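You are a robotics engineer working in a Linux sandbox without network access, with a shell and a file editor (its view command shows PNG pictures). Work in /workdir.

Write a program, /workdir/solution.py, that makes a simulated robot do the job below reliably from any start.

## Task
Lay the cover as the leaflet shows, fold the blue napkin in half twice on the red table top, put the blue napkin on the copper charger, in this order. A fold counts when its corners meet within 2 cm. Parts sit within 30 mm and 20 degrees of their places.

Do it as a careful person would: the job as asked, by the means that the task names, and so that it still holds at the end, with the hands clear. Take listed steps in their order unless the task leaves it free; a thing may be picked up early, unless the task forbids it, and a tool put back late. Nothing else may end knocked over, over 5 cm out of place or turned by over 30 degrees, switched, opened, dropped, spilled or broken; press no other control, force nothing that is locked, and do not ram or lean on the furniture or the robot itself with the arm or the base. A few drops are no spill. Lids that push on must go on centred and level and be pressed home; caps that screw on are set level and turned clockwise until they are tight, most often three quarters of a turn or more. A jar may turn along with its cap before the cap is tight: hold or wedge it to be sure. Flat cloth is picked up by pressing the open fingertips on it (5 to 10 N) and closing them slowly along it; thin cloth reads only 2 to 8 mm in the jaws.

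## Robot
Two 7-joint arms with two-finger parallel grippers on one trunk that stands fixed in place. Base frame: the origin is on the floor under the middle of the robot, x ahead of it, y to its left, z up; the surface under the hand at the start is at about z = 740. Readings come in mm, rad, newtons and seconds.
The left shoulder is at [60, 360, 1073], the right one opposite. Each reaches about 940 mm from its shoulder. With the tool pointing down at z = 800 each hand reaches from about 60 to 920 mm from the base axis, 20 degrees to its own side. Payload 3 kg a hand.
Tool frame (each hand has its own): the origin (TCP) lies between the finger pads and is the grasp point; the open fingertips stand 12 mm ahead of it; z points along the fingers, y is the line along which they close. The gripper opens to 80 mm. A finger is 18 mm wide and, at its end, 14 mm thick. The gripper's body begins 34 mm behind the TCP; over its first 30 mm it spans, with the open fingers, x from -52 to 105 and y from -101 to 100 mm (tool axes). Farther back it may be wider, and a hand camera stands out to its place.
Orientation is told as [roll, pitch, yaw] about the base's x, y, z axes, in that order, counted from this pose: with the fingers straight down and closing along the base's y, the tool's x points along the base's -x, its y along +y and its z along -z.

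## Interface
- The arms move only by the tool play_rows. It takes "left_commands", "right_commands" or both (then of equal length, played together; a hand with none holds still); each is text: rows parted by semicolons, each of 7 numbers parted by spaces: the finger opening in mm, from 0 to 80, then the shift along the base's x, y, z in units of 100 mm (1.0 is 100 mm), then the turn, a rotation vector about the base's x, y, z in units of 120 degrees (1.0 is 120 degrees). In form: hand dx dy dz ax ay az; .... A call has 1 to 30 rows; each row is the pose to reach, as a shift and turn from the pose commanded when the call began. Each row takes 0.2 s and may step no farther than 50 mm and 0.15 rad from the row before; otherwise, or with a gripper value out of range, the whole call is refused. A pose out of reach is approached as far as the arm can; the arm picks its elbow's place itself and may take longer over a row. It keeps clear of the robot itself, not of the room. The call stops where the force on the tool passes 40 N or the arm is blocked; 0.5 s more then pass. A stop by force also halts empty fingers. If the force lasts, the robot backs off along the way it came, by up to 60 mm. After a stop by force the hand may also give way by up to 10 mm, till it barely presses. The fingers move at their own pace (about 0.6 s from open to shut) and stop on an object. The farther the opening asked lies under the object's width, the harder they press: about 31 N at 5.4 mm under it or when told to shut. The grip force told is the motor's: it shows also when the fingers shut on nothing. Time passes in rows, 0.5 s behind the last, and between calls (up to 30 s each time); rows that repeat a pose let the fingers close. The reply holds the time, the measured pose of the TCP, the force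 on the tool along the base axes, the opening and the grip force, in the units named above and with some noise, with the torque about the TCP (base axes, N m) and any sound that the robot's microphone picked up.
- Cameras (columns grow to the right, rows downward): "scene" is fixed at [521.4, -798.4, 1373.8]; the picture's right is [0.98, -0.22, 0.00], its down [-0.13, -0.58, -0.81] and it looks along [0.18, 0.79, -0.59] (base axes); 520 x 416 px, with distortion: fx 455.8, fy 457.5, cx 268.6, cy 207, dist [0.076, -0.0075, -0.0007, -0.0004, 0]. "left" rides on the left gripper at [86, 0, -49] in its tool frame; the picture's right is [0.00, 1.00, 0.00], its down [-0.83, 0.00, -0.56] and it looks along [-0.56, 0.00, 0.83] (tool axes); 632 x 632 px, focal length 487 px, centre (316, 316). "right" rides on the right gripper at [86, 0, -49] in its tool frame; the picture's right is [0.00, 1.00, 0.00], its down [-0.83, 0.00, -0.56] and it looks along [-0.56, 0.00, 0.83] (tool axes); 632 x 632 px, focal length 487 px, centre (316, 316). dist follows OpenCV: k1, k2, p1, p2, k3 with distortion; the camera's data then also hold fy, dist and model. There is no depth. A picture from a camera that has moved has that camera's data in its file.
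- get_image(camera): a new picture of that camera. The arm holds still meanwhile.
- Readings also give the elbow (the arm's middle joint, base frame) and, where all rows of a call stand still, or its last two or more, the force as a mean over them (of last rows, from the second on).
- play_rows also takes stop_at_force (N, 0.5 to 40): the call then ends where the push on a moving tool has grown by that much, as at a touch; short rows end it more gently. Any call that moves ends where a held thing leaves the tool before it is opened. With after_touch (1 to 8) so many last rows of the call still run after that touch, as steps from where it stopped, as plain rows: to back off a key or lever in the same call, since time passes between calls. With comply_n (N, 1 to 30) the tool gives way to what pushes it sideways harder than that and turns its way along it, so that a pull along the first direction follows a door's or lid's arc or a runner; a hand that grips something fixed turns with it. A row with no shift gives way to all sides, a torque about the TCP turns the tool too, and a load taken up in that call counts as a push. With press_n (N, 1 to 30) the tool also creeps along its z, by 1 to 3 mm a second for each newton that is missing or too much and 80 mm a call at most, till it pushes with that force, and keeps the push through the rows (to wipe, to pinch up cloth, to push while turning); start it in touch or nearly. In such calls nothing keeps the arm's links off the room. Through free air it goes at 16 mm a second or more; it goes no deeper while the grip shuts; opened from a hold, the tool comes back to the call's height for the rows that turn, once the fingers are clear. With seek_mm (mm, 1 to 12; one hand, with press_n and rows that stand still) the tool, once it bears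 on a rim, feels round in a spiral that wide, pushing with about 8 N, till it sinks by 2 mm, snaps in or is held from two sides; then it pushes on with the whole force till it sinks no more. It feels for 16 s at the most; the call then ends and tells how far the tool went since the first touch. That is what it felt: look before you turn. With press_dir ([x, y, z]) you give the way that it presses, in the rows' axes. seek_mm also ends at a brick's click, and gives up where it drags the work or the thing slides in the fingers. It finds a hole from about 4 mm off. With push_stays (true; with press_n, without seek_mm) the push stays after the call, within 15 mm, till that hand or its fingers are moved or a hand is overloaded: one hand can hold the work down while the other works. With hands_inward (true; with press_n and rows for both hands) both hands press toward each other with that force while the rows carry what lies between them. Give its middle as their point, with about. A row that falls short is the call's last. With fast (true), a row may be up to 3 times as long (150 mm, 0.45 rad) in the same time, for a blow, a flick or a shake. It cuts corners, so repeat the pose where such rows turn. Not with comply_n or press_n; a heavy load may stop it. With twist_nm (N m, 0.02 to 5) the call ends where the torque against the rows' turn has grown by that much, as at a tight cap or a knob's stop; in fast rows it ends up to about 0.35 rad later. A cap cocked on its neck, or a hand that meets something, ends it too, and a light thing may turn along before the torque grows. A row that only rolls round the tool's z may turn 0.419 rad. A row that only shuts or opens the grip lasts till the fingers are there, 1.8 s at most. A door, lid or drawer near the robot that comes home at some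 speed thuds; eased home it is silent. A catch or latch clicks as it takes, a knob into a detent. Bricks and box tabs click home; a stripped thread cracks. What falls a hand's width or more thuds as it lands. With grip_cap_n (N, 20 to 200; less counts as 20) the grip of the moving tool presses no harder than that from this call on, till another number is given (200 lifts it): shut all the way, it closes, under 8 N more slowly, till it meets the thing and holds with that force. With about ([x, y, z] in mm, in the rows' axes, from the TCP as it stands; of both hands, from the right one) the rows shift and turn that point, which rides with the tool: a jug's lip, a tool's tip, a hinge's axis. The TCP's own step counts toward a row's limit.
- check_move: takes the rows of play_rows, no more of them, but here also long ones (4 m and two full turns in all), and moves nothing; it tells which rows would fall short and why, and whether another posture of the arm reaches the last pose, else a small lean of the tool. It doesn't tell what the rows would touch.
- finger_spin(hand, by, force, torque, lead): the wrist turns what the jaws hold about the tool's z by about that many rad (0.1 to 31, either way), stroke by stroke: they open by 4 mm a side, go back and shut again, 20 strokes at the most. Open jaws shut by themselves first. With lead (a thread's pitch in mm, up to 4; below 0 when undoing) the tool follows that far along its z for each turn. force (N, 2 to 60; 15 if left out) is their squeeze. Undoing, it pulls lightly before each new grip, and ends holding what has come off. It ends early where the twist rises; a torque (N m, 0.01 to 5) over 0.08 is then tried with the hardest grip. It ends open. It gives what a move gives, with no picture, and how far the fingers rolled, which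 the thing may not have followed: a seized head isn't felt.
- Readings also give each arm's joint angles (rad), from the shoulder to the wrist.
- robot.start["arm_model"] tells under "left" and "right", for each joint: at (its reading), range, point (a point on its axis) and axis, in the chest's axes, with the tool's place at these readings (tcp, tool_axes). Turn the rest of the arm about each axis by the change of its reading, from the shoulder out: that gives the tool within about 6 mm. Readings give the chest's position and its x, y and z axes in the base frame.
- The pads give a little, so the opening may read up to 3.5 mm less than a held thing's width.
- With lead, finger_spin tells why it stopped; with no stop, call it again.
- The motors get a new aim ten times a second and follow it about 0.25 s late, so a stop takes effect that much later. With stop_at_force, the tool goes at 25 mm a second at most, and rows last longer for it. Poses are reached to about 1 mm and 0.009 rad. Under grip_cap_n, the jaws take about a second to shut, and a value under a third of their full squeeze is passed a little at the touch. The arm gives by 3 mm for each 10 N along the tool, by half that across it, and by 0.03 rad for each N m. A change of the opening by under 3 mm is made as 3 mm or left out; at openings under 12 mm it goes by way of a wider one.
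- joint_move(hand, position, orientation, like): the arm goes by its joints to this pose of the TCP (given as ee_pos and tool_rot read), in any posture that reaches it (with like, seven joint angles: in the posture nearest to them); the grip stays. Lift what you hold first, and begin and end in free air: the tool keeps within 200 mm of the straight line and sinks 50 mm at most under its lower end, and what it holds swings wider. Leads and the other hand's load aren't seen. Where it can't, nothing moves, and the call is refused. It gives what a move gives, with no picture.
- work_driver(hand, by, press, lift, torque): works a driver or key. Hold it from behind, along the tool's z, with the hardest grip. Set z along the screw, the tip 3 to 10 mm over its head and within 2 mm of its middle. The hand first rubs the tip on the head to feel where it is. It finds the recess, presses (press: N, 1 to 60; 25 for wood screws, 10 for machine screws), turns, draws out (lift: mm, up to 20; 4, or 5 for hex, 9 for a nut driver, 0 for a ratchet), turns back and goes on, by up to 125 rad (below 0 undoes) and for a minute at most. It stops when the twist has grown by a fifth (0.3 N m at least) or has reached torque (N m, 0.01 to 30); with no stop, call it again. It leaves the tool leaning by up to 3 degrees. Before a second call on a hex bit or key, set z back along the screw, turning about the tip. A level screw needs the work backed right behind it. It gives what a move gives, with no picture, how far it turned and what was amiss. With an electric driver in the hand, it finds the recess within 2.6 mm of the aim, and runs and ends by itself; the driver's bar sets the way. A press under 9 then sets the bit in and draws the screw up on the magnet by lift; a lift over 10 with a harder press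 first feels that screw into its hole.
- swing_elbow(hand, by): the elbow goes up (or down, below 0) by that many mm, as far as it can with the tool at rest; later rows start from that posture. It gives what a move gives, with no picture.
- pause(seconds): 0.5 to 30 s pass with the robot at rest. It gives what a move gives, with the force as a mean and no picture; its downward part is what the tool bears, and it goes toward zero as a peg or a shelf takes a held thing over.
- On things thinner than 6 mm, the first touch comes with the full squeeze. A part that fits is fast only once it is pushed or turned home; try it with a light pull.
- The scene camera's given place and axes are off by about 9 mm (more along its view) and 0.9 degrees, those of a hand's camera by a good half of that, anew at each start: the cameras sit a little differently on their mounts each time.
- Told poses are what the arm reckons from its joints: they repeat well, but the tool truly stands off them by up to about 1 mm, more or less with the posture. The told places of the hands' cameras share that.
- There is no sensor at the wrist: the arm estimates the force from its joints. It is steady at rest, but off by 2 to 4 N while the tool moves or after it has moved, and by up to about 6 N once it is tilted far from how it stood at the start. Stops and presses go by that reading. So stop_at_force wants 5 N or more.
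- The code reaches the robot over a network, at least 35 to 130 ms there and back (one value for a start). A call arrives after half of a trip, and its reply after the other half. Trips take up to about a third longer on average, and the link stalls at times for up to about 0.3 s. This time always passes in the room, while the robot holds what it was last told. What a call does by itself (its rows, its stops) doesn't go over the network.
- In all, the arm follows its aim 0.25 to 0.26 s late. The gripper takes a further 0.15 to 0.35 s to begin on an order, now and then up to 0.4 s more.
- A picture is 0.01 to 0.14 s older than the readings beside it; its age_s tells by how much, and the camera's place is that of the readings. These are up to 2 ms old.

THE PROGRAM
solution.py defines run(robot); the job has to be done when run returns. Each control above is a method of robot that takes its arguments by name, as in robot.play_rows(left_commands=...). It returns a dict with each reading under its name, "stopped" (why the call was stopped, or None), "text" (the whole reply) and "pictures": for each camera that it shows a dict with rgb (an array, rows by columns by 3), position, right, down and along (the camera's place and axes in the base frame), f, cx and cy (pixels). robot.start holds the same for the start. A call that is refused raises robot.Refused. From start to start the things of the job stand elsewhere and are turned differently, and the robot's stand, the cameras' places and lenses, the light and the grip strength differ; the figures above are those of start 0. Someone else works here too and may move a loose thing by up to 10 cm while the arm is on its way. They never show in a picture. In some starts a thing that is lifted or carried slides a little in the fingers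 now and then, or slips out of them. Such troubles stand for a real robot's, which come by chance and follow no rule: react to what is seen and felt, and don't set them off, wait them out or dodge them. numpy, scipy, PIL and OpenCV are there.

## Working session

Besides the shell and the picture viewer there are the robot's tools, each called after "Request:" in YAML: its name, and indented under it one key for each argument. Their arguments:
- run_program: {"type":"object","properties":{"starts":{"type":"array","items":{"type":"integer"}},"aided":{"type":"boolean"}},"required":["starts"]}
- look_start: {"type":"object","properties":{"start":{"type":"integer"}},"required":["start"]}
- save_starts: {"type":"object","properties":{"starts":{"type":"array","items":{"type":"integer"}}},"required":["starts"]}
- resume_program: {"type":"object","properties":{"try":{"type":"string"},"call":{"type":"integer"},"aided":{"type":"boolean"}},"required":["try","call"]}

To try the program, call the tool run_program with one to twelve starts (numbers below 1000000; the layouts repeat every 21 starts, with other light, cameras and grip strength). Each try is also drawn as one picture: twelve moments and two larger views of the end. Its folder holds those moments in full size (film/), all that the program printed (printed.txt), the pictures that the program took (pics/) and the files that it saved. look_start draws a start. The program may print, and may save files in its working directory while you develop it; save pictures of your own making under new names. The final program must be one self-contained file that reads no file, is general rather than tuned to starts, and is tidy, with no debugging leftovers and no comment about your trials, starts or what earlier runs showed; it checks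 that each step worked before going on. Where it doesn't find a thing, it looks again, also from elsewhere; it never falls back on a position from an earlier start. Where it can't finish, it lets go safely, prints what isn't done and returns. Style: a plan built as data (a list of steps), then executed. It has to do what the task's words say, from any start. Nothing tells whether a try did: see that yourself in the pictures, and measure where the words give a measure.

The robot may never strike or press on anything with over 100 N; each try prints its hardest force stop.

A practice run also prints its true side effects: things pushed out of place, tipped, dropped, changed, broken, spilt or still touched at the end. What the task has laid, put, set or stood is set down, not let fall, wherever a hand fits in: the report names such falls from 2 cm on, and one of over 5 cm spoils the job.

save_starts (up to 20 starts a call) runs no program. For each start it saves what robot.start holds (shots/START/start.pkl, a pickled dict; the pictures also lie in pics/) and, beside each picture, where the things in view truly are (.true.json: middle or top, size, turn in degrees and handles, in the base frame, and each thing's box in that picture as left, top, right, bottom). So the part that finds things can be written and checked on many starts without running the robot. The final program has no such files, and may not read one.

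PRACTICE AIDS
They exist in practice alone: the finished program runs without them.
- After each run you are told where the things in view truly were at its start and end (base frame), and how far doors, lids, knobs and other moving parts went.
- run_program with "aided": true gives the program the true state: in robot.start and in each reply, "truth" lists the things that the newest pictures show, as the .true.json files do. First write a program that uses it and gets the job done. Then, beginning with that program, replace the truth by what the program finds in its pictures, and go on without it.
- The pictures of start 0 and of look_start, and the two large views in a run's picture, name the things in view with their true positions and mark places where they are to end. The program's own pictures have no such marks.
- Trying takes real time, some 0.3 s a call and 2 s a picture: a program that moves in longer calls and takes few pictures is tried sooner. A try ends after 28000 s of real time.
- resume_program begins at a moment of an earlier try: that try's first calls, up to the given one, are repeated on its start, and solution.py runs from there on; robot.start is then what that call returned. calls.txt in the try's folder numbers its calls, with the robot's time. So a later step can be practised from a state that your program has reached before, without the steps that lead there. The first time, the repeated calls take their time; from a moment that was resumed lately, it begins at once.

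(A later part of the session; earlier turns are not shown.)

View /workdir/tmp/a.png

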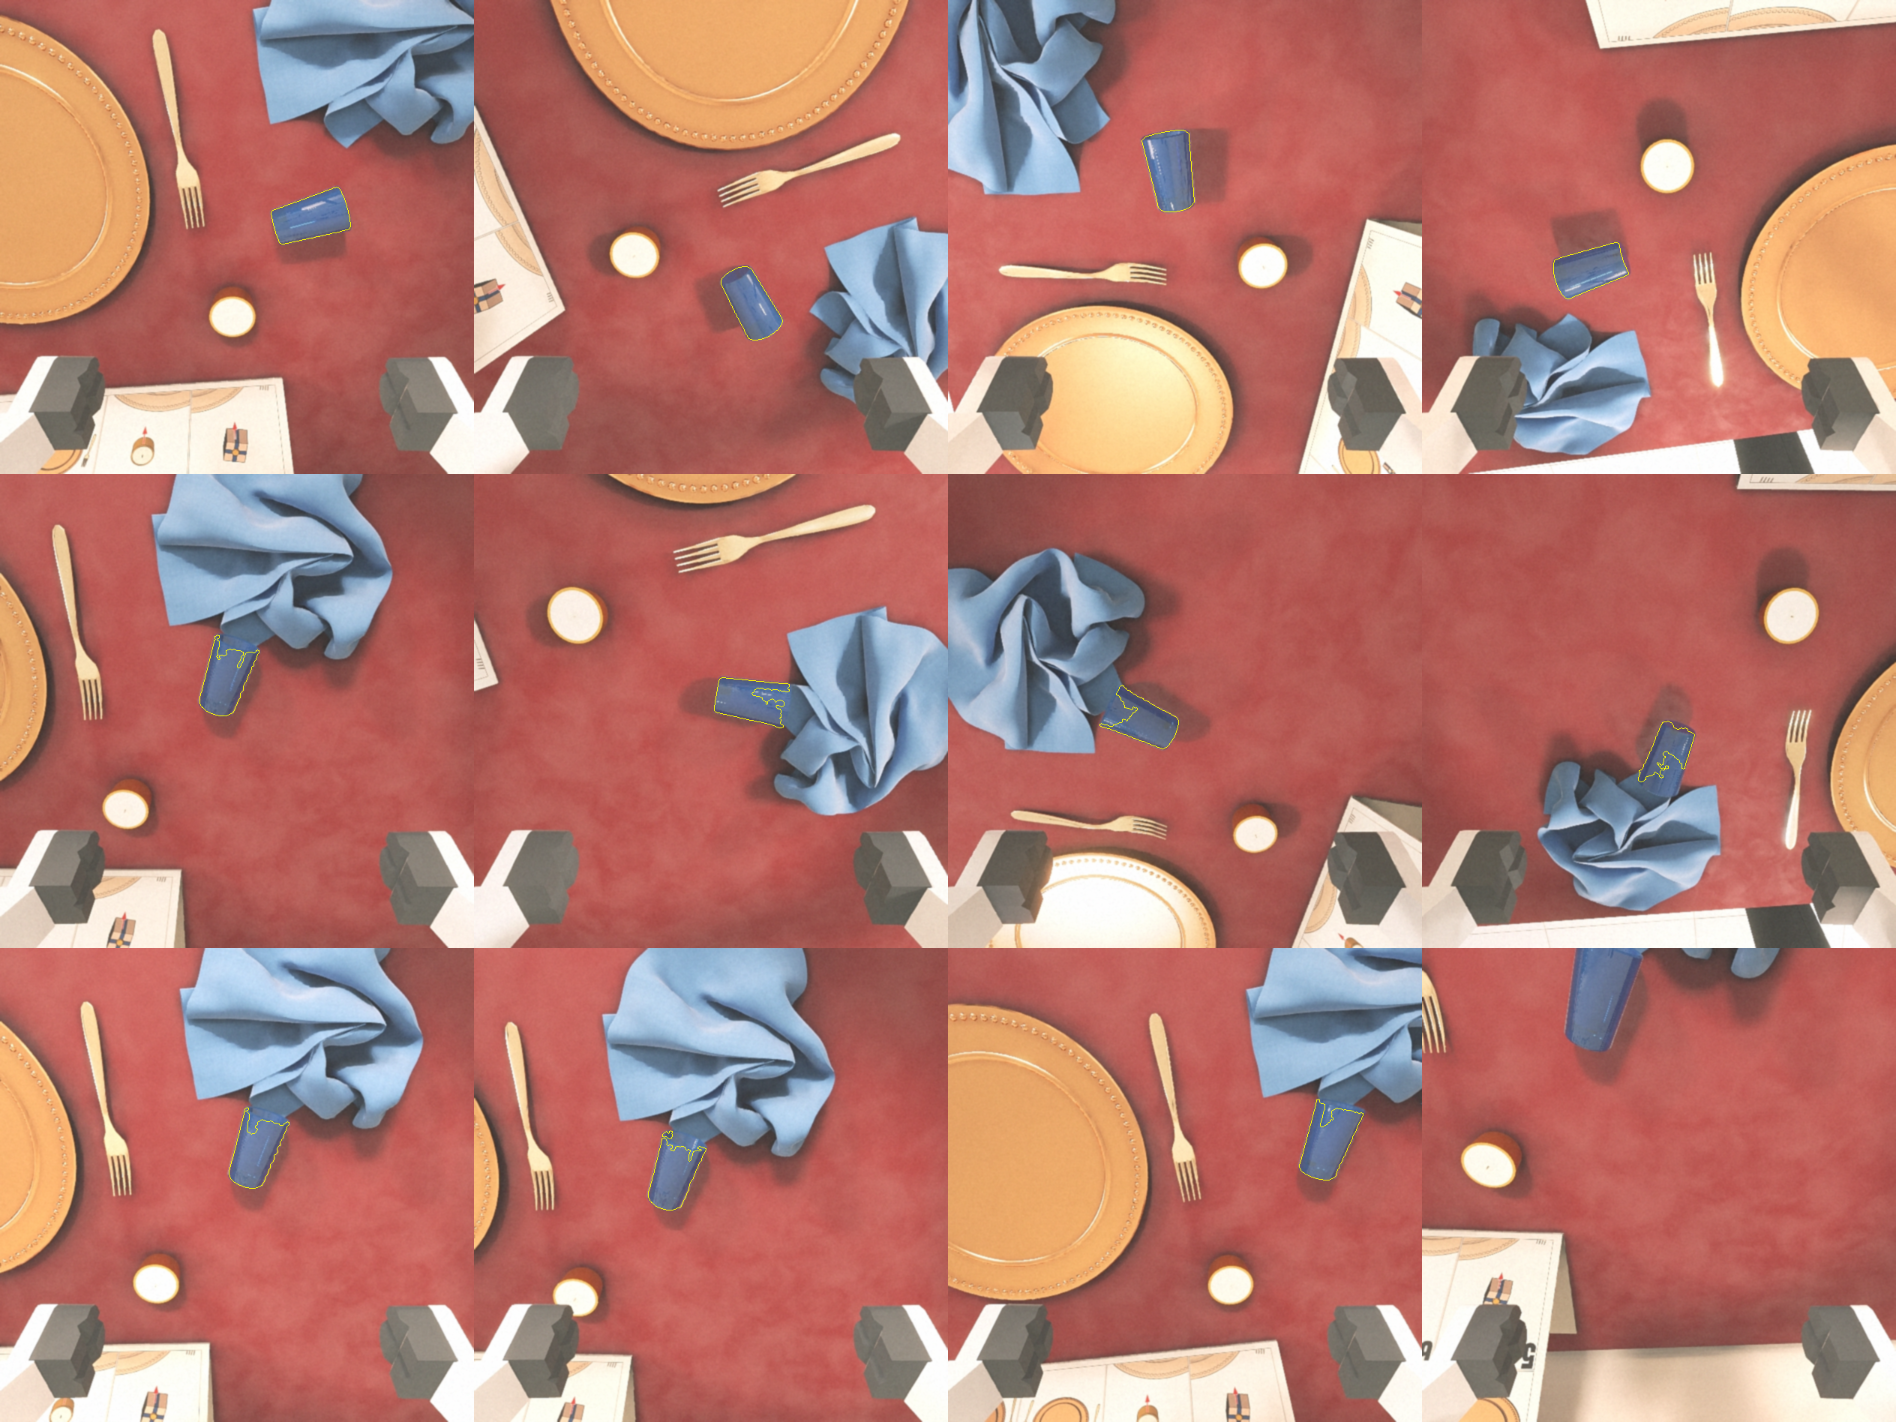

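```bash
cd /workdir; ls dev | head -80; wc -l dev/p*.py; cat mk2.sh; cat tmp/ed.py; cat tmp/ns.py
```

```text
aid.py
base.py
data.py
e1.py
e10.py
e11.py
e12.py
e13.py
e14.py
e15.py
e16.py
e17.py
e18.py
e19.py
e2.py
e20.py
e21.py
e22.py
e23.py
e24.py
e3.py
e4.py
e5.py
e6.py
e7.py
e8.py
e9.py
full.py
h.py
mont.py
p1_motion.py
p2_view.py
p3_old.py
p3_parts.py
p4_table.py
p5_cell.py
p6_cover.py
p7_cloth.py
p7_old.py
p8_napkin.py
p9_job.py
spy.py
   226 dev/p1_motion.py
   162 dev/p2_view.py
   177 dev/p3_old.py
   241 dev/p3_parts.py
   368 dev/p4_table.py
   183 dev/p5_cell.py
   209 dev/p6_cover.py
   174 dev/p7_cloth.py
    62 dev/p7_old.py
   592 dev/p8_napkin.py
    61 dev/p9_job.py
  2455 total
#!/bin/sh
cd /workdir && ./mk.sh p1_motion.py p2_view.py p3_parts.py p4_table.py p5_cell.py p6_cover.py p7_cloth.py p8_napkin.py "$@"
def sub(f,a,b):
    f='/workdir/dev/'+f
    s=open(f).read(); assert s.count(a)==1,(f,a,s.count(a)); open(f,'w').write(s.replace(a,b))
def between(f,a,b,new):
    f='/workdir/dev/'+f
    s=open(f).read(); i=s.index(a); j=s.index(b,i+1) if b else len(s); open(f,'w').write(s[:i]+new+s[j:])
import json,pickle,glob,sys,numpy as np
from PIL import Image
exec(''.join(open('/workdir/dev/'+f).read() for f in 'p1_motion.py p2_view.py p3_parts.py p4_table.py p5_cell.py p6_cover.py p7_cloth.py p8_napkin.py p9_job.py'.split()))
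np.set_printoptions(precision=1, suppress=True, linewidth=200)
def state(run,name=None):
    name=name or sorted(glob.glob('/workdir/runs/%s/s_*.pkl'%run),key=lambda f:int(f.split('_')[-1][:-4]))[-1].split('/')[-1]
    d,mounts,*rest=pickle.load(open('/workdir/runs/%s/%s'%(run,name),'rb'))
    t=Table(); vars(t).update(d); t.spots={k:Spot(*s) for k,s in t.spots.items()}
    return t,mounts
def pic(run,name,mounts=None):
    f='/workdir/runs/%s/pics/%s'%(run,name)
    j=json.load(open(f+'.json')); j['rgb']=np.array(Image.open(f+'.png'))[...,:3]
    return View(j,mounts[name.split('_')[1]] if mounts else NO_MOUNT_ERROR)
```

```bash
cd /workdir; cat dev/p1_motion.py
```

```text
import contextlib
import functools
import itertools
import math
from collections import Counter, namedtuple

import cv2
import numpy as np
from scipy import ndimage, optimize
from scipy.spatial.transform import Rotation

# ---------------------------------------------------------------- the robot

HANDS = ("left", "right")
OTHER = {"left": "right", "right": "left"}
SIDE = {"left": 1.0, "right": -1.0}
TABLE_Z = 740.0
TIP = 12.0                      # the fingertips stand this far ahead of the TCP
TOUCH_Z = TABLE_Z + TIP         # TCP height at which they meet the table
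ARM_REACH = 712.0               # shoulder to wrist centre, a little short of stretched
WRIST_BACK, WRIST_SIDE = 207.0, 88.0
FINGERS_DOWN = np.diag([-1.0, 1.0, -1.0])
CAMERA_AT = np.array([86.0, 0.0, -49.0])
CAMERA_LEAN = 34.2
PLAIN_POSTURE = [0.0, -0.4, 0.0, 2.6, 0.0, 0.9, 0.0]


class Trouble(Exception):
    """A step went wrong in a way that another attempt may mend."""


def heading(deg):
    return np.array([math.cos(math.radians(deg)), math.sin(math.radians(deg))])


def bearing(v):
    return math.degrees(math.atan2(v[1], v[0]))


def wrap(deg, period=360.0):
    return (deg + period / 2) % period - period / 2


def length(v):
    return float(np.linalg.norm(v))


def pose(xy, z, yaw=0.0, pitch=0.0, roll=0.0):
    """A tool pose: x, y, z in mm, then roll, pitch, yaw in degrees."""
    return np.array([xy[0], xy[1], z, roll, pitch, yaw], float)


def raised(p, dz):
    return p + [0, 0, dz, 0, 0, 0]


def at_height(p, z):
    return raised(p, z - p[2])


def turn_of(p):
    return Rotation.from_euler("xyz", p[3:], degrees=True)


def tool_axes(p):
    (sr, sp, sy), (cr, cp, cy) = np.sin(np.radians(p[3:])), np.cos(np.radians(p[3:]))
    turn = np.array([[cy * cp, cy * sp * sr - sy * cr, cy * sp * cr + sy * sr],
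                     [sy * cp, sy * sp * sr + cy * cr, sy * sp * cr - cy * sr],
                     [-sp, cp * sr, cp * cr]])
    return turn @ FINGERS_DOWN


def shoulder(hand):
    return np.array([60.0, 360.0 * SIDE[hand], 1073.0])


def wrist_twist(hand, p):
    """The tool's yaw against the arm's own direction, counted the way the wrist turns farther."""
    twist = -SIDE[hand] * (p[5] - bearing(p[:2] - shoulder(hand)[:2]))
    return 45.0 + wrap(twist - 45.0)


def unwound(hand, p):
    """The same pose, its yaw written so that blends stay inside the wrist's range."""
    q = p.copy()
    q[5] = bearing(p[:2] - shoulder(hand)[:2]) - SIDE[hand] * wrist_twist(hand, p)
    return q


def stretch(hand, p):
    """Distance from the shoulder to the wrist centre at this tool pose."""
    along = tool_axes(p)[:, 2]
    v = p[:3] - WRIST_BACK * along - shoulder(hand)
    axial = v @ along
    return math.hypot(axial, length(v - axial * along) - WRIST_SIDE)


def reachable(hand, p):
    return stretch(hand, p) <= ARM_REACH and -105.0 <= wrist_twist(hand, p) <= 198.0


def within_reach(hand, p):
    """The pose, moved toward the shoulder if it lies too far out."""
    p = p.copy()
    while stretch(hand, p) > ARM_REACH + 1.0:
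        p[:2] += 2.0 * heading(bearing(shoulder(hand)[:2] - p[:2]))
    return p


def drawn_in(hand, poses, leg=40.0):
    """The path through these poses in short legs, bent toward the shoulder where it would leave the reach."""
    path = [poses[0]]
    for a, b in zip(poses, poses[1:]):
        legs = math.ceil(max(length((b - a)[:3]) / leg, np.abs(b - a)[3:].sum() / 7.5))
        path += [within_reach(hand, p) for p in np.linspace(a, b, legs + 1)[1:]]
    return path


def viewpoint(target, distance, yaw, pitch):
    """The tool pose from which its camera looks at a point from that far."""
    p = pose((0, 0), 0, yaw, pitch)
    axes = tool_axes(p)
    lean = math.radians(CAMERA_LEAN)
    sight = axes @ [-math.sin(lean), 0.0, math.cos(lean)]
    p[:3] = np.asarray(target, float) - distance * sight - axes @ CAMERA_AT
    return p


class Arms:
    """Absolute tool paths on top of the robot's relative rows."""

    def __init__(self, robot):
        self.robot = robot
        self.reply = robot.start
        self.aim = {h: self.measured(h) for h in HANDS}
        self.opening = {h: min(80.0, self.width(h)) for h in HANDS}
        self.pressed = set()        # hands whose aim a press has shifted

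    def measured(self, hand):
        angles = np.degrees(self.reply[hand + "_tool_rot"])
        return unwound(hand, np.concatenate([self.reply[hand + "_ee_pos"], angles]))

    def width(self, hand):
        return self.reply[hand + "_width"]

    def force(self, hand):
        return np.array(self.reply[hand + "_wrist_force"])

    def arrived(self, hand, p, within=2.0):
        here = self.measured(hand)
        turn = math.degrees((turn_of(here) * turn_of(p).inv()).magnitude())
        return length(here[:3] - p[:3]) <= within and turn <= within / 2

    def play(self, paths, openings=None, **options):
        """Plays one pose a row for each hand, with one opening or one a row; returns why it stopped, if it did."""
        rows = max(len(path) for path in paths.values())
        openings = {hand: np.broadcast_to((openings or {}).get(hand, self.opening[hand]), rows) for hand in paths}
        for first in range(0, rows, 30):
            commands = {}
            for hand, path in paths.items():
                part = list(zip(openings[hand], list(path) + [path[-1]] * rows))[first:first + 30]
                commands[hand + "_commands"] = "; ".join(self.row(hand, *row) for row in part)
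                self.opening[hand], self.aim[hand] = part[-1][0], part[-1][1].copy()
            self.reply = self.robot.play_rows(**commands, **options)
            stopped = self.reply["stopped"]
            if "out of reach" in self.reply["text"] or not ("press_n" in options or all(
                    self.arrived(hand, self.aim[hand], 9.0) for hand in paths)):
                stopped = stopped or "fell short"
            for hand in paths:
                if stopped or "press_n" in options or hand in self.pressed:
                    self.aim[hand] = self.measured(hand)
            self.pressed = self.pressed | set(paths) if "press_n" in options else self.pressed - set(paths)
            if stopped:
                return stopped
        return None

    def can_play(self, paths):
        """Whether the arms, from their present postures, can follow these rows."""
        commands = {hand + "_commands": "; ".join(self.row(hand, self.opening[hand], p) for p in path[:30])
                    for hand, path in paths.items()}
        return "fall short" not in self.robot.check_move(**commands)["text"]

    def row(self, hand, opening, p):
        shift = (p[:3] - self.aim[hand][:3]) / 100.0
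        turn = (turn_of(p) * turn_of(self.aim[hand]).inv()).as_rotvec() / math.radians(120.0)
        return " ".join("%.5f" % v for v in (opening, *shift, *turn))

    def paths(self, *goals, step=45.0):
        """Rows through a series of {hand: pose}, the hands keeping pace with each other."""
        here = {hand: self.aim[hand] for goal in goals for hand in goal}
        paths = {hand: [] for hand in here}
        for goal in goals:
            there = {h: unwound(h, goal[h]) if h in goal else here[h] for h in here}
            rows = max(math.ceil(max(length((there[h] - here[h])[:3]) / step,
                                     np.abs(there[h] - here[h])[3:].sum() / 8.0, 1.0)) for h in here)
            for hand in here:
                paths[hand] += list(np.linspace(here[hand], there[hand], rows + 1)[1:])
            here = there
        return paths

    def move(self, hand, *poses, opening=None, step=45.0, **options):
        openings = None if opening is None else {hand: opening}
        return self.play(self.paths(*({hand: p} for p in poses), step=step), openings, **options)

    def grip(self, hand, opening, rows=1, **options):
        return self.play({hand: [self.aim[hand]] * rows}, {hand: opening}, **options)

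    def wound_up(self, hand):
        return np.abs(self.reply[hand + "_joint angles"][:5:2]).max() > 0.6

    def swing_to(self, hand, p):
        """Goes to a pose by the joints, into a plain posture."""
        with contextlib.suppress(self.robot.Refused):
            self.reply = self.robot.joint_move(hand=hand, position=p[:3].tolist(), like=PLAIN_POSTURE,
                                               orientation=np.radians(wrap(p[3:])).tolist())
            self.aim[hand] = self.measured(hand)

    def raise_elbow(self, hand):
        """Brings up an elbow that has swung out sideways, where it would run the shoulder into its stop."""
        if abs(self.reply[hand + "_joint angles"][2]) > 0.6:
            with contextlib.suppress(self.robot.Refused):
                self.reply = self.robot.swing_elbow(hand=hand, by=200)

    def picture(self, camera):
        return self.robot.get_image(camera=camera)["pictures"][camera]
```

```bash
cd /workdir; cat dev/p2_view.py dev/p3_parts.py
```

```text
# ---------------------------------------------------------------- pictures

CHARGER_RADIUS, CHARGER_RIM_Z, CHARGER_WELL_Z = 150.0, 754.5, 745.0
NO_MOUNT_ERROR = np.zeros(6)


class View:
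    """A hand camera's picture, with the correction found for that camera's mount."""

    def __init__(self, picture, mount=NO_MOUNT_ERROR):
        self.told_at = np.array(picture["position"], float)
        told = np.array([picture["right"], picture["down"], picture["along"]], float).T
        self.told_axes = Rotation.from_matrix(told).as_matrix()
        self.f, self.centre = picture["f"], np.array([picture["cx"], picture["cy"]]) - 0.5
        self.rgb = cv2.GaussianBlur(picture["rgb"].astype(np.float32), (0, 0), 0.8)
        red, green, blue = np.moveaxis(self.rgb + 4.0, 2, 0)
        self.green = np.log(green / red)        # the table is far below 0, white is 0
        self.blue = np.log(blue / green)        # gold is below 0, blue things above
        self.light = self.rgb.mean(axis=2)
        self.shape = self.light.shape
        self.cutlery = np.zeros(self.shape, np.uint8)       # where it is known to lie; its shine passes for white
        self.remount(mount)

    def remount(self, mount):
        self.at = self.told_at + self.told_axes @ mount[:3]
        self.axes = self.told_axes @ Rotation.from_rotvec(mount[3:], degrees=True).as_matrix()
        return self

    def project(self, points):
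        local = (np.asarray(points, float) - self.at) @ self.axes
        return self.centre + self.f * local[..., :2] / np.maximum(local[..., 2:], 1.0)

    def rays(self, pixels):
        flat = (np.asarray(pixels, float) - self.centre) / self.f
        return np.concatenate([flat, np.ones_like(flat[..., :1])], axis=-1) @ self.axes.T

    def ground(self, pixels, z):
        """Where these pixels' rays meet the level plane at that height."""
        rays = self.rays(pixels)
        return self.at[:2] + rays[..., :2] * (z - self.at[2]) / np.minimum(rays[..., 2:], -0.02)

    def clear(self, pixels, margin=4):
        """Whether pixels lie in the picture and off the two corners that the open fingers fill."""
        height, width = self.shape
        u, v = pixels[..., 0], pixels[..., 1]
        inside = (u >= margin) & (u < width - margin) & (v >= margin) & (v < height - margin)
        return inside & ((v < 0.70 * height) | (np.abs(u - width / 2) < 0.23 * width))

    def sample(self, image, pixels):
        return ndimage.map_coordinates(image, [pixels[..., 1], pixels[..., 0]], order=1, mode="nearest")

    def off_table(self):
        return (self.green > -0.26) | (self.blue < -0.14) | (self.blue > 0.12)

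    def copper(self):
        return (self.blue < -0.17) & (self.green > -0.55) & (self.green < 0.0)


def with_z(xy, z):
    xy = np.asarray(xy, float)
    return np.concatenate([xy, np.full_like(xy[..., :1], z)], axis=-1)


def circle(centre, radius, count=24):
    angles = np.linspace(0, 2 * math.pi, count, endpoint=False)
    return np.asarray(centre)[:2] + radius * np.stack([np.cos(angles), np.sin(angles)], axis=1)


def blobs(mask, least):
    """Outlines of a mask's connected parts of at least that many pixels, the largest first."""
    outlines, _ = cv2.findContours(mask.astype(np.uint8), cv2.RETR_EXTERNAL, cv2.CHAIN_APPROX_NONE)
    outlines = [o[:, 0] for o in outlines if cv2.contourArea(o) >= least]
    return sorted(outlines, key=cv2.contourArea, reverse=True)


def largest(mask):
    """A mask's largest connected part."""
    labels, _ = ndimage.label(mask)
    return labels == 1 + np.bincount(labels.ravel(), minlength=2)[1:].argmax()


def morph(mask, operation, size):
    kernel = cv2.getStructuringElement(cv2.MORPH_ELLIPSE, (size, size))
    return cv2.morphologyEx(mask.astype(np.uint8), operation, kernel) > 0


def find_charger(view):
    """The charger's middle and pixels on its rim, or None."""
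    for outline in blobs(morph(view.copper(), cv2.MORPH_OPEN, 5), 8000)[:2]:
        points = view.ground(outline[view.clear(outline)], CHARGER_RIM_Z)
        if len(points) < 200:
            continue
        inside = view.ground(outline.mean(axis=0), CHARGER_RIM_Z)
        fit = optimize.least_squares(lambda c: np.linalg.norm(points - c, axis=1) - CHARGER_RADIUS,
                                     inside, loss="cauchy", f_scale=4.0)
        rim = rim_pixels(view, fit.x)
        if len(rim) >= 50 and np.median(np.abs(fit.fun)) < 6.0:
            return fit.x, rim
    return None


def rim_pixels(view, centre):
    """Sub-pixel points where the copper gives way to the table, sought along radii."""
    radii = np.arange(CHARGER_RADIUS - 14, CHARGER_RADIUS + 18, 0.25)
    spokes = view.project(with_z(np.stack([circle(centre, r, 180) for r in radii], axis=1), CHARGER_RIM_Z))
    spokes = spokes[view.clear(spokes).all(axis=1)]
    greens, found = view.rgb[..., 1], []
    metal = view.off_table() & (greens > np.median(greens[~view.off_table()]))      # the rim's shadow is darker
    for spoke, green, covered in zip(spokes, view.sample(greens, spokes), view.sample(metal.astype(float), spokes)):
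        if covered[:8].min() < 0.5 or covered[-24:].max() > 0.5:
            continue
        last = np.flatnonzero(covered > 0.5)[-1]
        near = np.arange(max(last - 12, 1), last + 12)
        found.append(spoke[near[np.argmax(green[near - 1] - green[near + 1])]])
    return np.array(found).reshape(-1, 2)


def fit_mount(sightings, centre):
    """The mount error that makes several views of the rim agree; also the rim's middle and misfit."""
    prior = np.array([5.0, 5.0, 5.0, 0.5, 0.5, 0.5])

    def misfit(x):
        errors = [np.linalg.norm(view.remount(x[:6]).ground(rim, CHARGER_RIM_Z) - x[6:], axis=1) - CHARGER_RADIUS
                  for view, rim in sightings]
        return np.concatenate(errors + [2.0 * x[:6] / prior])

    fit = optimize.least_squares(misfit, np.concatenate([NO_MOUNT_ERROR, centre]), loss="soft_l1", f_scale=1.0)
    return fit.x[:6], fit.x[6:], float(np.median(np.abs(fit.fun[:-6])))


class Chart:
    """A view redrawn from straight above on a level plane, a pixel to the mm: rows x, columns y."""

    def __init__(self, view, z, low=None, high=None):
        if low is None:
            height, width = view.shape
            seen = view.ground([[0, 0], [width, 0], [0, height], [width, height]], z)
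            low = np.maximum(seen.min(axis=0), (330, -800))
            high = np.minimum(seen.max(axis=0), (1060, 800))
        self.view, self.z, self.origin = view, z, np.floor(low)
        size = np.maximum(np.ceil(high) - self.origin, 80).astype(int)
        self.points = self.origin + np.moveaxis(np.indices(size), 0, 2)
        self.pixels = view.project(with_z(self.points, z)).astype(np.float32)
        steep = np.linalg.norm(self.points - view.at[:2], axis=2) < 1.9 * (view.at[2] - z)
        self.seen = view.clear(self.pixels) & steep

    def draw(self, image):
        return cv2.remap(image.astype(np.float32), self.pixels, None, cv2.INTER_LINEAR,
                         borderMode=cv2.BORDER_REPLICATE)

    def mask(self, mask):
        return (self.draw(mask) > 0.5) & self.seen

    def place(self, outline):
        """Base coordinates of an outline's (column, row) points."""
        return self.origin + np.asarray(outline, float)[..., ::-1]

    def value(self, image, xy):
        where = np.moveaxis(np.asarray(xy, float) - self.origin, -1, 0)
        return ndimage.map_coordinates(np.asarray(image, np.float32), where, order=1, mode="constant")


# ---------------------------------------------------------------- the parts of the cover

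Spot = namedtuple("Spot", "xy yaw")
Part = namedtuple("Part", "height width grip_z symmetry outline")
# A mark is a colour that a part shows (weight above 0) or lacks (below 0) at points of its own frame.
Mark = namedtuple("Mark", "colour points weight")
Pattern = namedtuple("Pattern", "z marks least")

HANDLE = [(-90, 3), (-83, 6.5), (-68, 7), (-40, 5.5), (0, 3.5), (14, 3.2)]
FORK_PROFILE = np.array(HANDLE + [(23, 5), (35, 10.5), (48, 11), (90, 10)])
SPOON_PROFILE = np.array(HANDLE + [(31, 3.5), (36, 11), (46, 17), (60, 19.5), (74, 17), (84, 11), (89, 3)])
# The round parts' foot and top, and the tea light's wax: radius and height.
ROUND = {"glass": ((17.0, 0.0), (22.0, 68.0)), "tea light": ((24.0, 0.0), (24.0, 30.0))}
WAX = (22.0, 29.5)


def both_sides(profile):
    return np.vstack([profile, profile[::-1] * [1, -1]])


def square(half):
    return half * np.array([[1.0, 1], [-1, 1], [-1, -1], [1, -1]])


PARTS = {
    "fork": Part(14, 7, 753.5, 360, both_sides(FORK_PROFILE)),
    "spoon": Part(15, 9, 753.5, 360, both_sides(SPOON_PROFILE)),
    "glass": Part(68, 42, 786.0, 0, circle((0, 0), 23, 16)),
    "favour box": Part(42, 45, 764.0, 90, square(23)),
    "tea light": Part(30, 48, 758.0, 0, circle((0, 0), 24, 16)),
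}


def cutlery_pattern(profile, bowl):
    """Gold just inside the outline, and neither gold nor the leaflet outside it.
    Where a bowl has its flanks, only a spoon is gold."""
    stations = np.arange(-87, 88, 3.0)
    half = np.interp(stations, *profile.T)
    inner = both_sides(np.column_stack([stations, np.maximum(half - 3.0, 0.0)]))
    outer = np.vstack([np.column_stack([stations, half + 5.0]), list(itertools.product((-94, 94), (0.5, 2, 3, 4, 6)))])
    flanks = both_sides(np.array(list(itertools.product(range(52, 70, 2), (12.5, 15.5) if bowl else (15.5, 18)))))
    marks = [Mark("gold", inner, 0.62), Mark("gold", flanks, 0.38)] if bowl else \
            [Mark("gold", inner, 1.0), Mark("gold", np.vstack([flanks, -flanks]), -0.8)]
    beside = both_sides(np.column_stack([stations, half + 10.0]))
    return Pattern(TABLE_Z + 7, [*marks, Mark("gold", both_sides(outer), -0.8), Mark("paper", beside, -0.6)], 0.76)


def patterns():
    grid = np.moveaxis(np.mgrid[-30:31:2, -30:31:2], 0, 2).reshape(-1, 2).astype(float)
    radius, lid, arms = np.hypot(*grid.T), np.abs(grid).max(axis=1) <= 20, np.abs(grid).min(axis=1)
    return {
        "fork": cutlery_pattern(FORK_PROFILE, bowl=False),
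        "spoon": cutlery_pattern(SPOON_PROFILE, bowl=True),
        "glass": Pattern(804.0, [Mark("cobalt", grid[radius <= 17], 1.0)], 0.82),
        "favour box": Pattern(780.0, [Mark("bluish", grid[lid & (arms <= 2) & (radius > 9)], 0.6),
                                      Mark("pale", grid[lid & (arms >= 6)], 0.4)], 0.78),
        "tea light": Pattern(769.5, [Mark("white", grid[radius <= 20], 1.0),
                                     Mark("white", grid[(radius >= 25.5) & (radius <= 29)], -1.0)], 0.78),
    }


PATTERNS = patterns()
LOOKALIKES = {"fork": "spoon", "spoon": "fork"}


def colour(view, name):
    """How surely each pixel shows that colour, from 0 to 1."""
    def above(values, level, softness=0.04):
        return np.clip(0.5 + (values - level) / (2 * softness), 0, 1)

    def surroundings(values):
        reach = min(round(45 * view.f / (view.at[2] - TABLE_Z)), 100)
        return cv2.medianBlur(np.clip(160 + 200 * values, 0, 255).astype(np.uint8), 2 * reach + 1) / 200 - 0.8

    def gold():
        round_green, round_blue = surroundings(green), surroundings(blue)
        on_copper = above(blue - round_blue, 0.06) * above(green - round_green, 0.02, 0.02)
        on_table = np.maximum(above(green, -0.24) * above(-blue, 0.0, 0.02) * bright, above(-blue, 0.21))
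        return np.where(round_blue < -0.17, on_copper, on_table)

    green, blue = view.green, view.blue
    bright = above(view.light, 1.15 * np.median(view.light[~view.off_table()]), 8.0)
    return {
        "gold": gold,
        "pale": lambda: above(green, -0.32) * above(-blue, -0.02) * bright,
        "white": lambda: above(green, -0.15) * above(blue, -0.22, 0.02) * above(-blue, -0.07) * bright * (view.cutlery == 0),
        "paper": lambda: above(green, -0.1) * above(blue, -0.08) * above(-blue, -0.09, 0.02) * bright,
        "bluish": lambda: above(green, -0.12) * above(blue, 0.05),
        "cobalt": lambda: above(green, -0.12) * np.maximum(above(blue, 0.28), above(blue, 0.15) * (1 - bright)),
    }[name]()


def placed(points, spot):
    """Points of a part's own frame, where they lie on the table."""
    return spot.xy + np.asarray(points) @ np.array([heading(spot.yaw), heading(spot.yaw + 90)])


def outline_in(view, name, spot):
    return view.project(with_z(placed(PARTS[name].outline, spot), PATTERNS[name].z))


def match_pattern(view, name):
    """The spot where the view shows most of a part's pattern, and how much of it."""
    marks, symmetry, chart = PATTERNS[name].marks, PARTS[name].symmetry, Chart(view, PATTERNS[name].z)
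    layers = {c: chart.draw(colour(view, c)) * chart.seen for c in {mark.colour for mark in marks}}
    smooth = {c: cv2.GaussianBlur(layer, (0, 0), 1.4) for c, layer in layers.items()}
    reach = int(max(np.linalg.norm(mark.points, axis=1).max() for mark in marks) / 2) + 2
    best = (-math.inf, None)
    for yaw in np.arange(0, max(symmetry, 1), 10 if symmetry < 360 else 5):
        kernels = {c: np.zeros((2 * reach + 1,) * 2, np.float32) for c in layers}
        for mark in marks:
            cells = np.rint(placed(mark.points / 2, Spot(reach, yaw))).astype(int)
            np.add.at(kernels[mark.colour], tuple(cells.T), mark.weight / len(cells))
        score = sum(cv2.filter2D(smooth[c][::2, ::2], -1, kernels[c], borderType=cv2.BORDER_CONSTANT) for c in layers)
        cell = np.unravel_index(score.argmax(), score.shape)
        if score[cell] > best[0]:
            best = (score[cell], np.array([*(chart.origin + 2 * np.array(cell)), yaw]))

    def share(x, images):
        return sum(m.weight * chart.value(images[m.colour], placed(m.points, Spot(x[:2], x[2]))).mean() for m in marks)

    simplex = best[1] + np.vstack([np.zeros(3), 2.0 * np.eye(3)])
    x = optimize.minimize(lambda x: -share(x, smooth), best[1], method="Nelder-Mead",
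                          options={"initial_simplex": simplex, "xatol": 0.1, "fatol": 1e-3}).x
    spot = Spot(x[:2], wrap(x[2], symmetry) if symmetry else 0.0)
    in_view = chart.value(chart.seen, placed(np.vstack([mark.points for mark in marks]), spot)).mean() > 0.93
    return spot, share(x, layers) * in_view


def cloth_mask(view):
    return (view.green > -0.06) & (view.green + view.blue > 0.08) & (view.blue > -0.01) & (view.blue < 0.33)


def glass_mask(view, table):
    """Blue or colourless pixels, but for those of the floor and of the napkin, whose blue is greener."""
    ground = view.ground(np.moveaxis(np.indices(view.shape)[::-1], 0, 2), TABLE_Z)
    hue, mask = view.blue - view.green, (view.green > -0.27) & (view.blue > -0.07)
    by_napkin = grown(largest(table.cloth), 20)[tuple(np.moveaxis(cells_of(ground), 2, 0))]
    if (by_napkin & cloth_mask(view)).sum() > 5000:
        mask &= ~morph(by_napkin & (hue < np.median(hue[by_napkin & cloth_mask(view)]) + 0.1), cv2.MORPH_CLOSE, 5)
    return mask if table.edge is None else mask & ((table.local(ground)[..., 0] > 3) | (view.blue > 0.15))


def fit_glass(view, near, table):
    """The middle of an upright glass whose outline fits the blue patch near that point, or None."""
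    chart = Chart(view, TABLE_Z + PARTS["glass"].height, near - 110, near + 110)
    body = morph(chart.mask(glass_mask(view, table)), cv2.MORPH_OPEN, 5)
    outlines = [o for o in blobs(body, 800) if cv2.pointPolygonTest(o, (110, 110), False) > 0]
    if not outlines:
        return None
    points = chart.place(outlines[0])
    radii, heights = np.linspace(*ROUND["glass"], 15).T
    shrink = (view.at[2] - chart.z) / (view.at[2] - TABLE_Z - heights)

    def outside(centre):
        middles = view.at[:2] + (centre - view.at[:2]) * shrink[:, None]
        return (np.linalg.norm(points[:, None] - middles, axis=2) - radii * shrink).min(axis=1)

    away = heading(bearing(near - view.at[:2]))
    fits = [optimize.least_squares(outside, near + d * away, loss="cauchy", f_scale=1.5) for d in (0, 15, 30)]
    fit = min(fits, key=lambda f: f.cost)
    return Spot(fit.x, 0.0) if (np.abs(fit.fun) < 3).sum() > 80 else None


def find_part(view, name, table):
    """Where the view shows a part, whole and the right way up, or None."""
    spot, share = match_pattern(view, name)
    if share < PATTERNS[name].least:
        return None
    if name in LOOKALIKES and share < 0.9:
        other, other_share = match_pattern(view, LOOKALIKES[name])
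        if other_share > share and length(other.xy - spot.xy) < 12:
            return None
    if name == "glass":
        spot = fit_glass(view, spot.xy, table)
    return spot if spot and view.clear(outline_in(view, name, spot)).all() else None


def rings_of(name, spot, floor, rings, fallen=True):
    """Points on rings round a part's axis. Its foot is at the spot; if it has fallen, its top points along the yaw."""
    (foot, _), (top, height) = ROUND[name]
    along = with_z(heading(spot.yaw), (top - foot) / height) if fallen else np.array([0.0, 0.0, 1.0])
    across = with_z(heading(spot.yaw + 90), 0.0)
    points = [up * along + circle((0, 0), radius) @ [across, np.cross(along, across)] for radius, up in rings]
    return with_z(spot.xy, floor + foot * fallen) + np.vstack(points)


def round_patches(view, name, table):
    """Outlines and places of patches that may be the glass, through which copper shines, or the tea light's wax."""
    if name == "glass":
        pixels = np.moveaxis(np.indices(view.shape)[::-1], 0, 2)
        copper = np.linalg.norm(view.ground(pixels, CHARGER_RIM_Z) - table.charger, axis=2) < CHARGER_RADIUS - 6
        mask = glass_mask(view, table)
        if copper.any():
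            mask |= copper & (view.blue > 0.5 * np.percentile(view.blue[copper], 20))
    else:
        mask = colour(view, "white") > 0.5
    taken = table.heights(12.0, without=(name,)) > 20
    for outline in blobs(morph(mask, cv2.MORPH_OPEN, 5), 200):
        xy, (u, v) = view.ground(outline.mean(axis=0), TABLE_Z + 24), outline.mean(axis=0).astype(int)
        if (view.clear(outline).all() and not taken[tuple(cells_of(xy))] and table.on_top(xy + (20, 0), 10)
                and (name != "glass" or view.blue[v - 8:v + 9, u - 8:u + 9].mean() > 0.02)):
            yield outline, xy


def fit_round(views, name, table, fallen):
    """The spot where a round part, standing or fallen, best explains how far a patch reaches in each direction;
    or None."""
    rings, directions, fits = ROUND[name] if name == "glass" else [WAX], circle((0, 0), 1.0).T, []
    for view, (outline, xy) in ((view, patch) for view in views for patch in round_patches(view, name, table)):
        floor, scale = TABLE_Z + table.charger_height(xy), length(with_z(xy, TABLE_Z) - view.at) / view.f

        def misfit(x):
            pixels = view.project(rings_of(name, Spot(x[:2], x[2]), floor, rings, fallen))
            return scale * ((pixels @ directions).max(axis=0) - (outline @ directions).max(axis=0) - 0.5)

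        for yaw in range(0, 360, 60 if fallen else 360):
            fit = optimize.least_squares(misfit, [*(xy - 30 * heading(yaw)), yaw])
            if name == "glass" or (view.at[:2] - xy) @ heading(fit.x[2]) > 60:
                fits.append((fit.fun.std() + abs(fit.fun.mean()) / 2, Spot(fit.x[:2], fit.x[2] * fallen)))
    error, spot = min(fits, key=lambda fit: fit[0], default=(math.inf, None))
    return spot if error < 1.7 else None


def find_leaning(views, name, table):
    """The rough spot of a part that leans on the charger's rim, where its top shows askew in every view; or None."""
    matches = sorted((match_pattern(view, name) for view in views), key=lambda match: -match[1])
    spots = [spot for spot, share in matches if share > 0.6 and length(spot.xy - table.charger) < CHARGER_RADIUS + 48]
    places = [spot.xy for spot in spots if length(spot.xy - spots[0].xy) < 35]
    return Spot(np.mean(places, axis=0), spots[0].yaw) if len(places) > 1 else None


def still_there(view, name, spot):
    """Whether a close view, which may show only some of a part, shows it at that spot."""
    points = np.linspace((-80, 0), (80, 0), 33) if PARTS[name].symmetry == 360 else circle((0, 0), 13, 12)
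    sideways = np.linspace(-9, 9, 7)[:, None, None] * [0, 1]
    pixels = view.project(with_z(placed(points + sideways, spot), PATTERNS[name].z))
    seen = view.clear(pixels).all(axis=0)
    covered = view.sample(view.off_table() * (1.0 - view.cutlery), pixels).max(axis=0) > 0.5
    return seen.sum() < len(points) / 4 or covered[seen].mean() > 0.85
```

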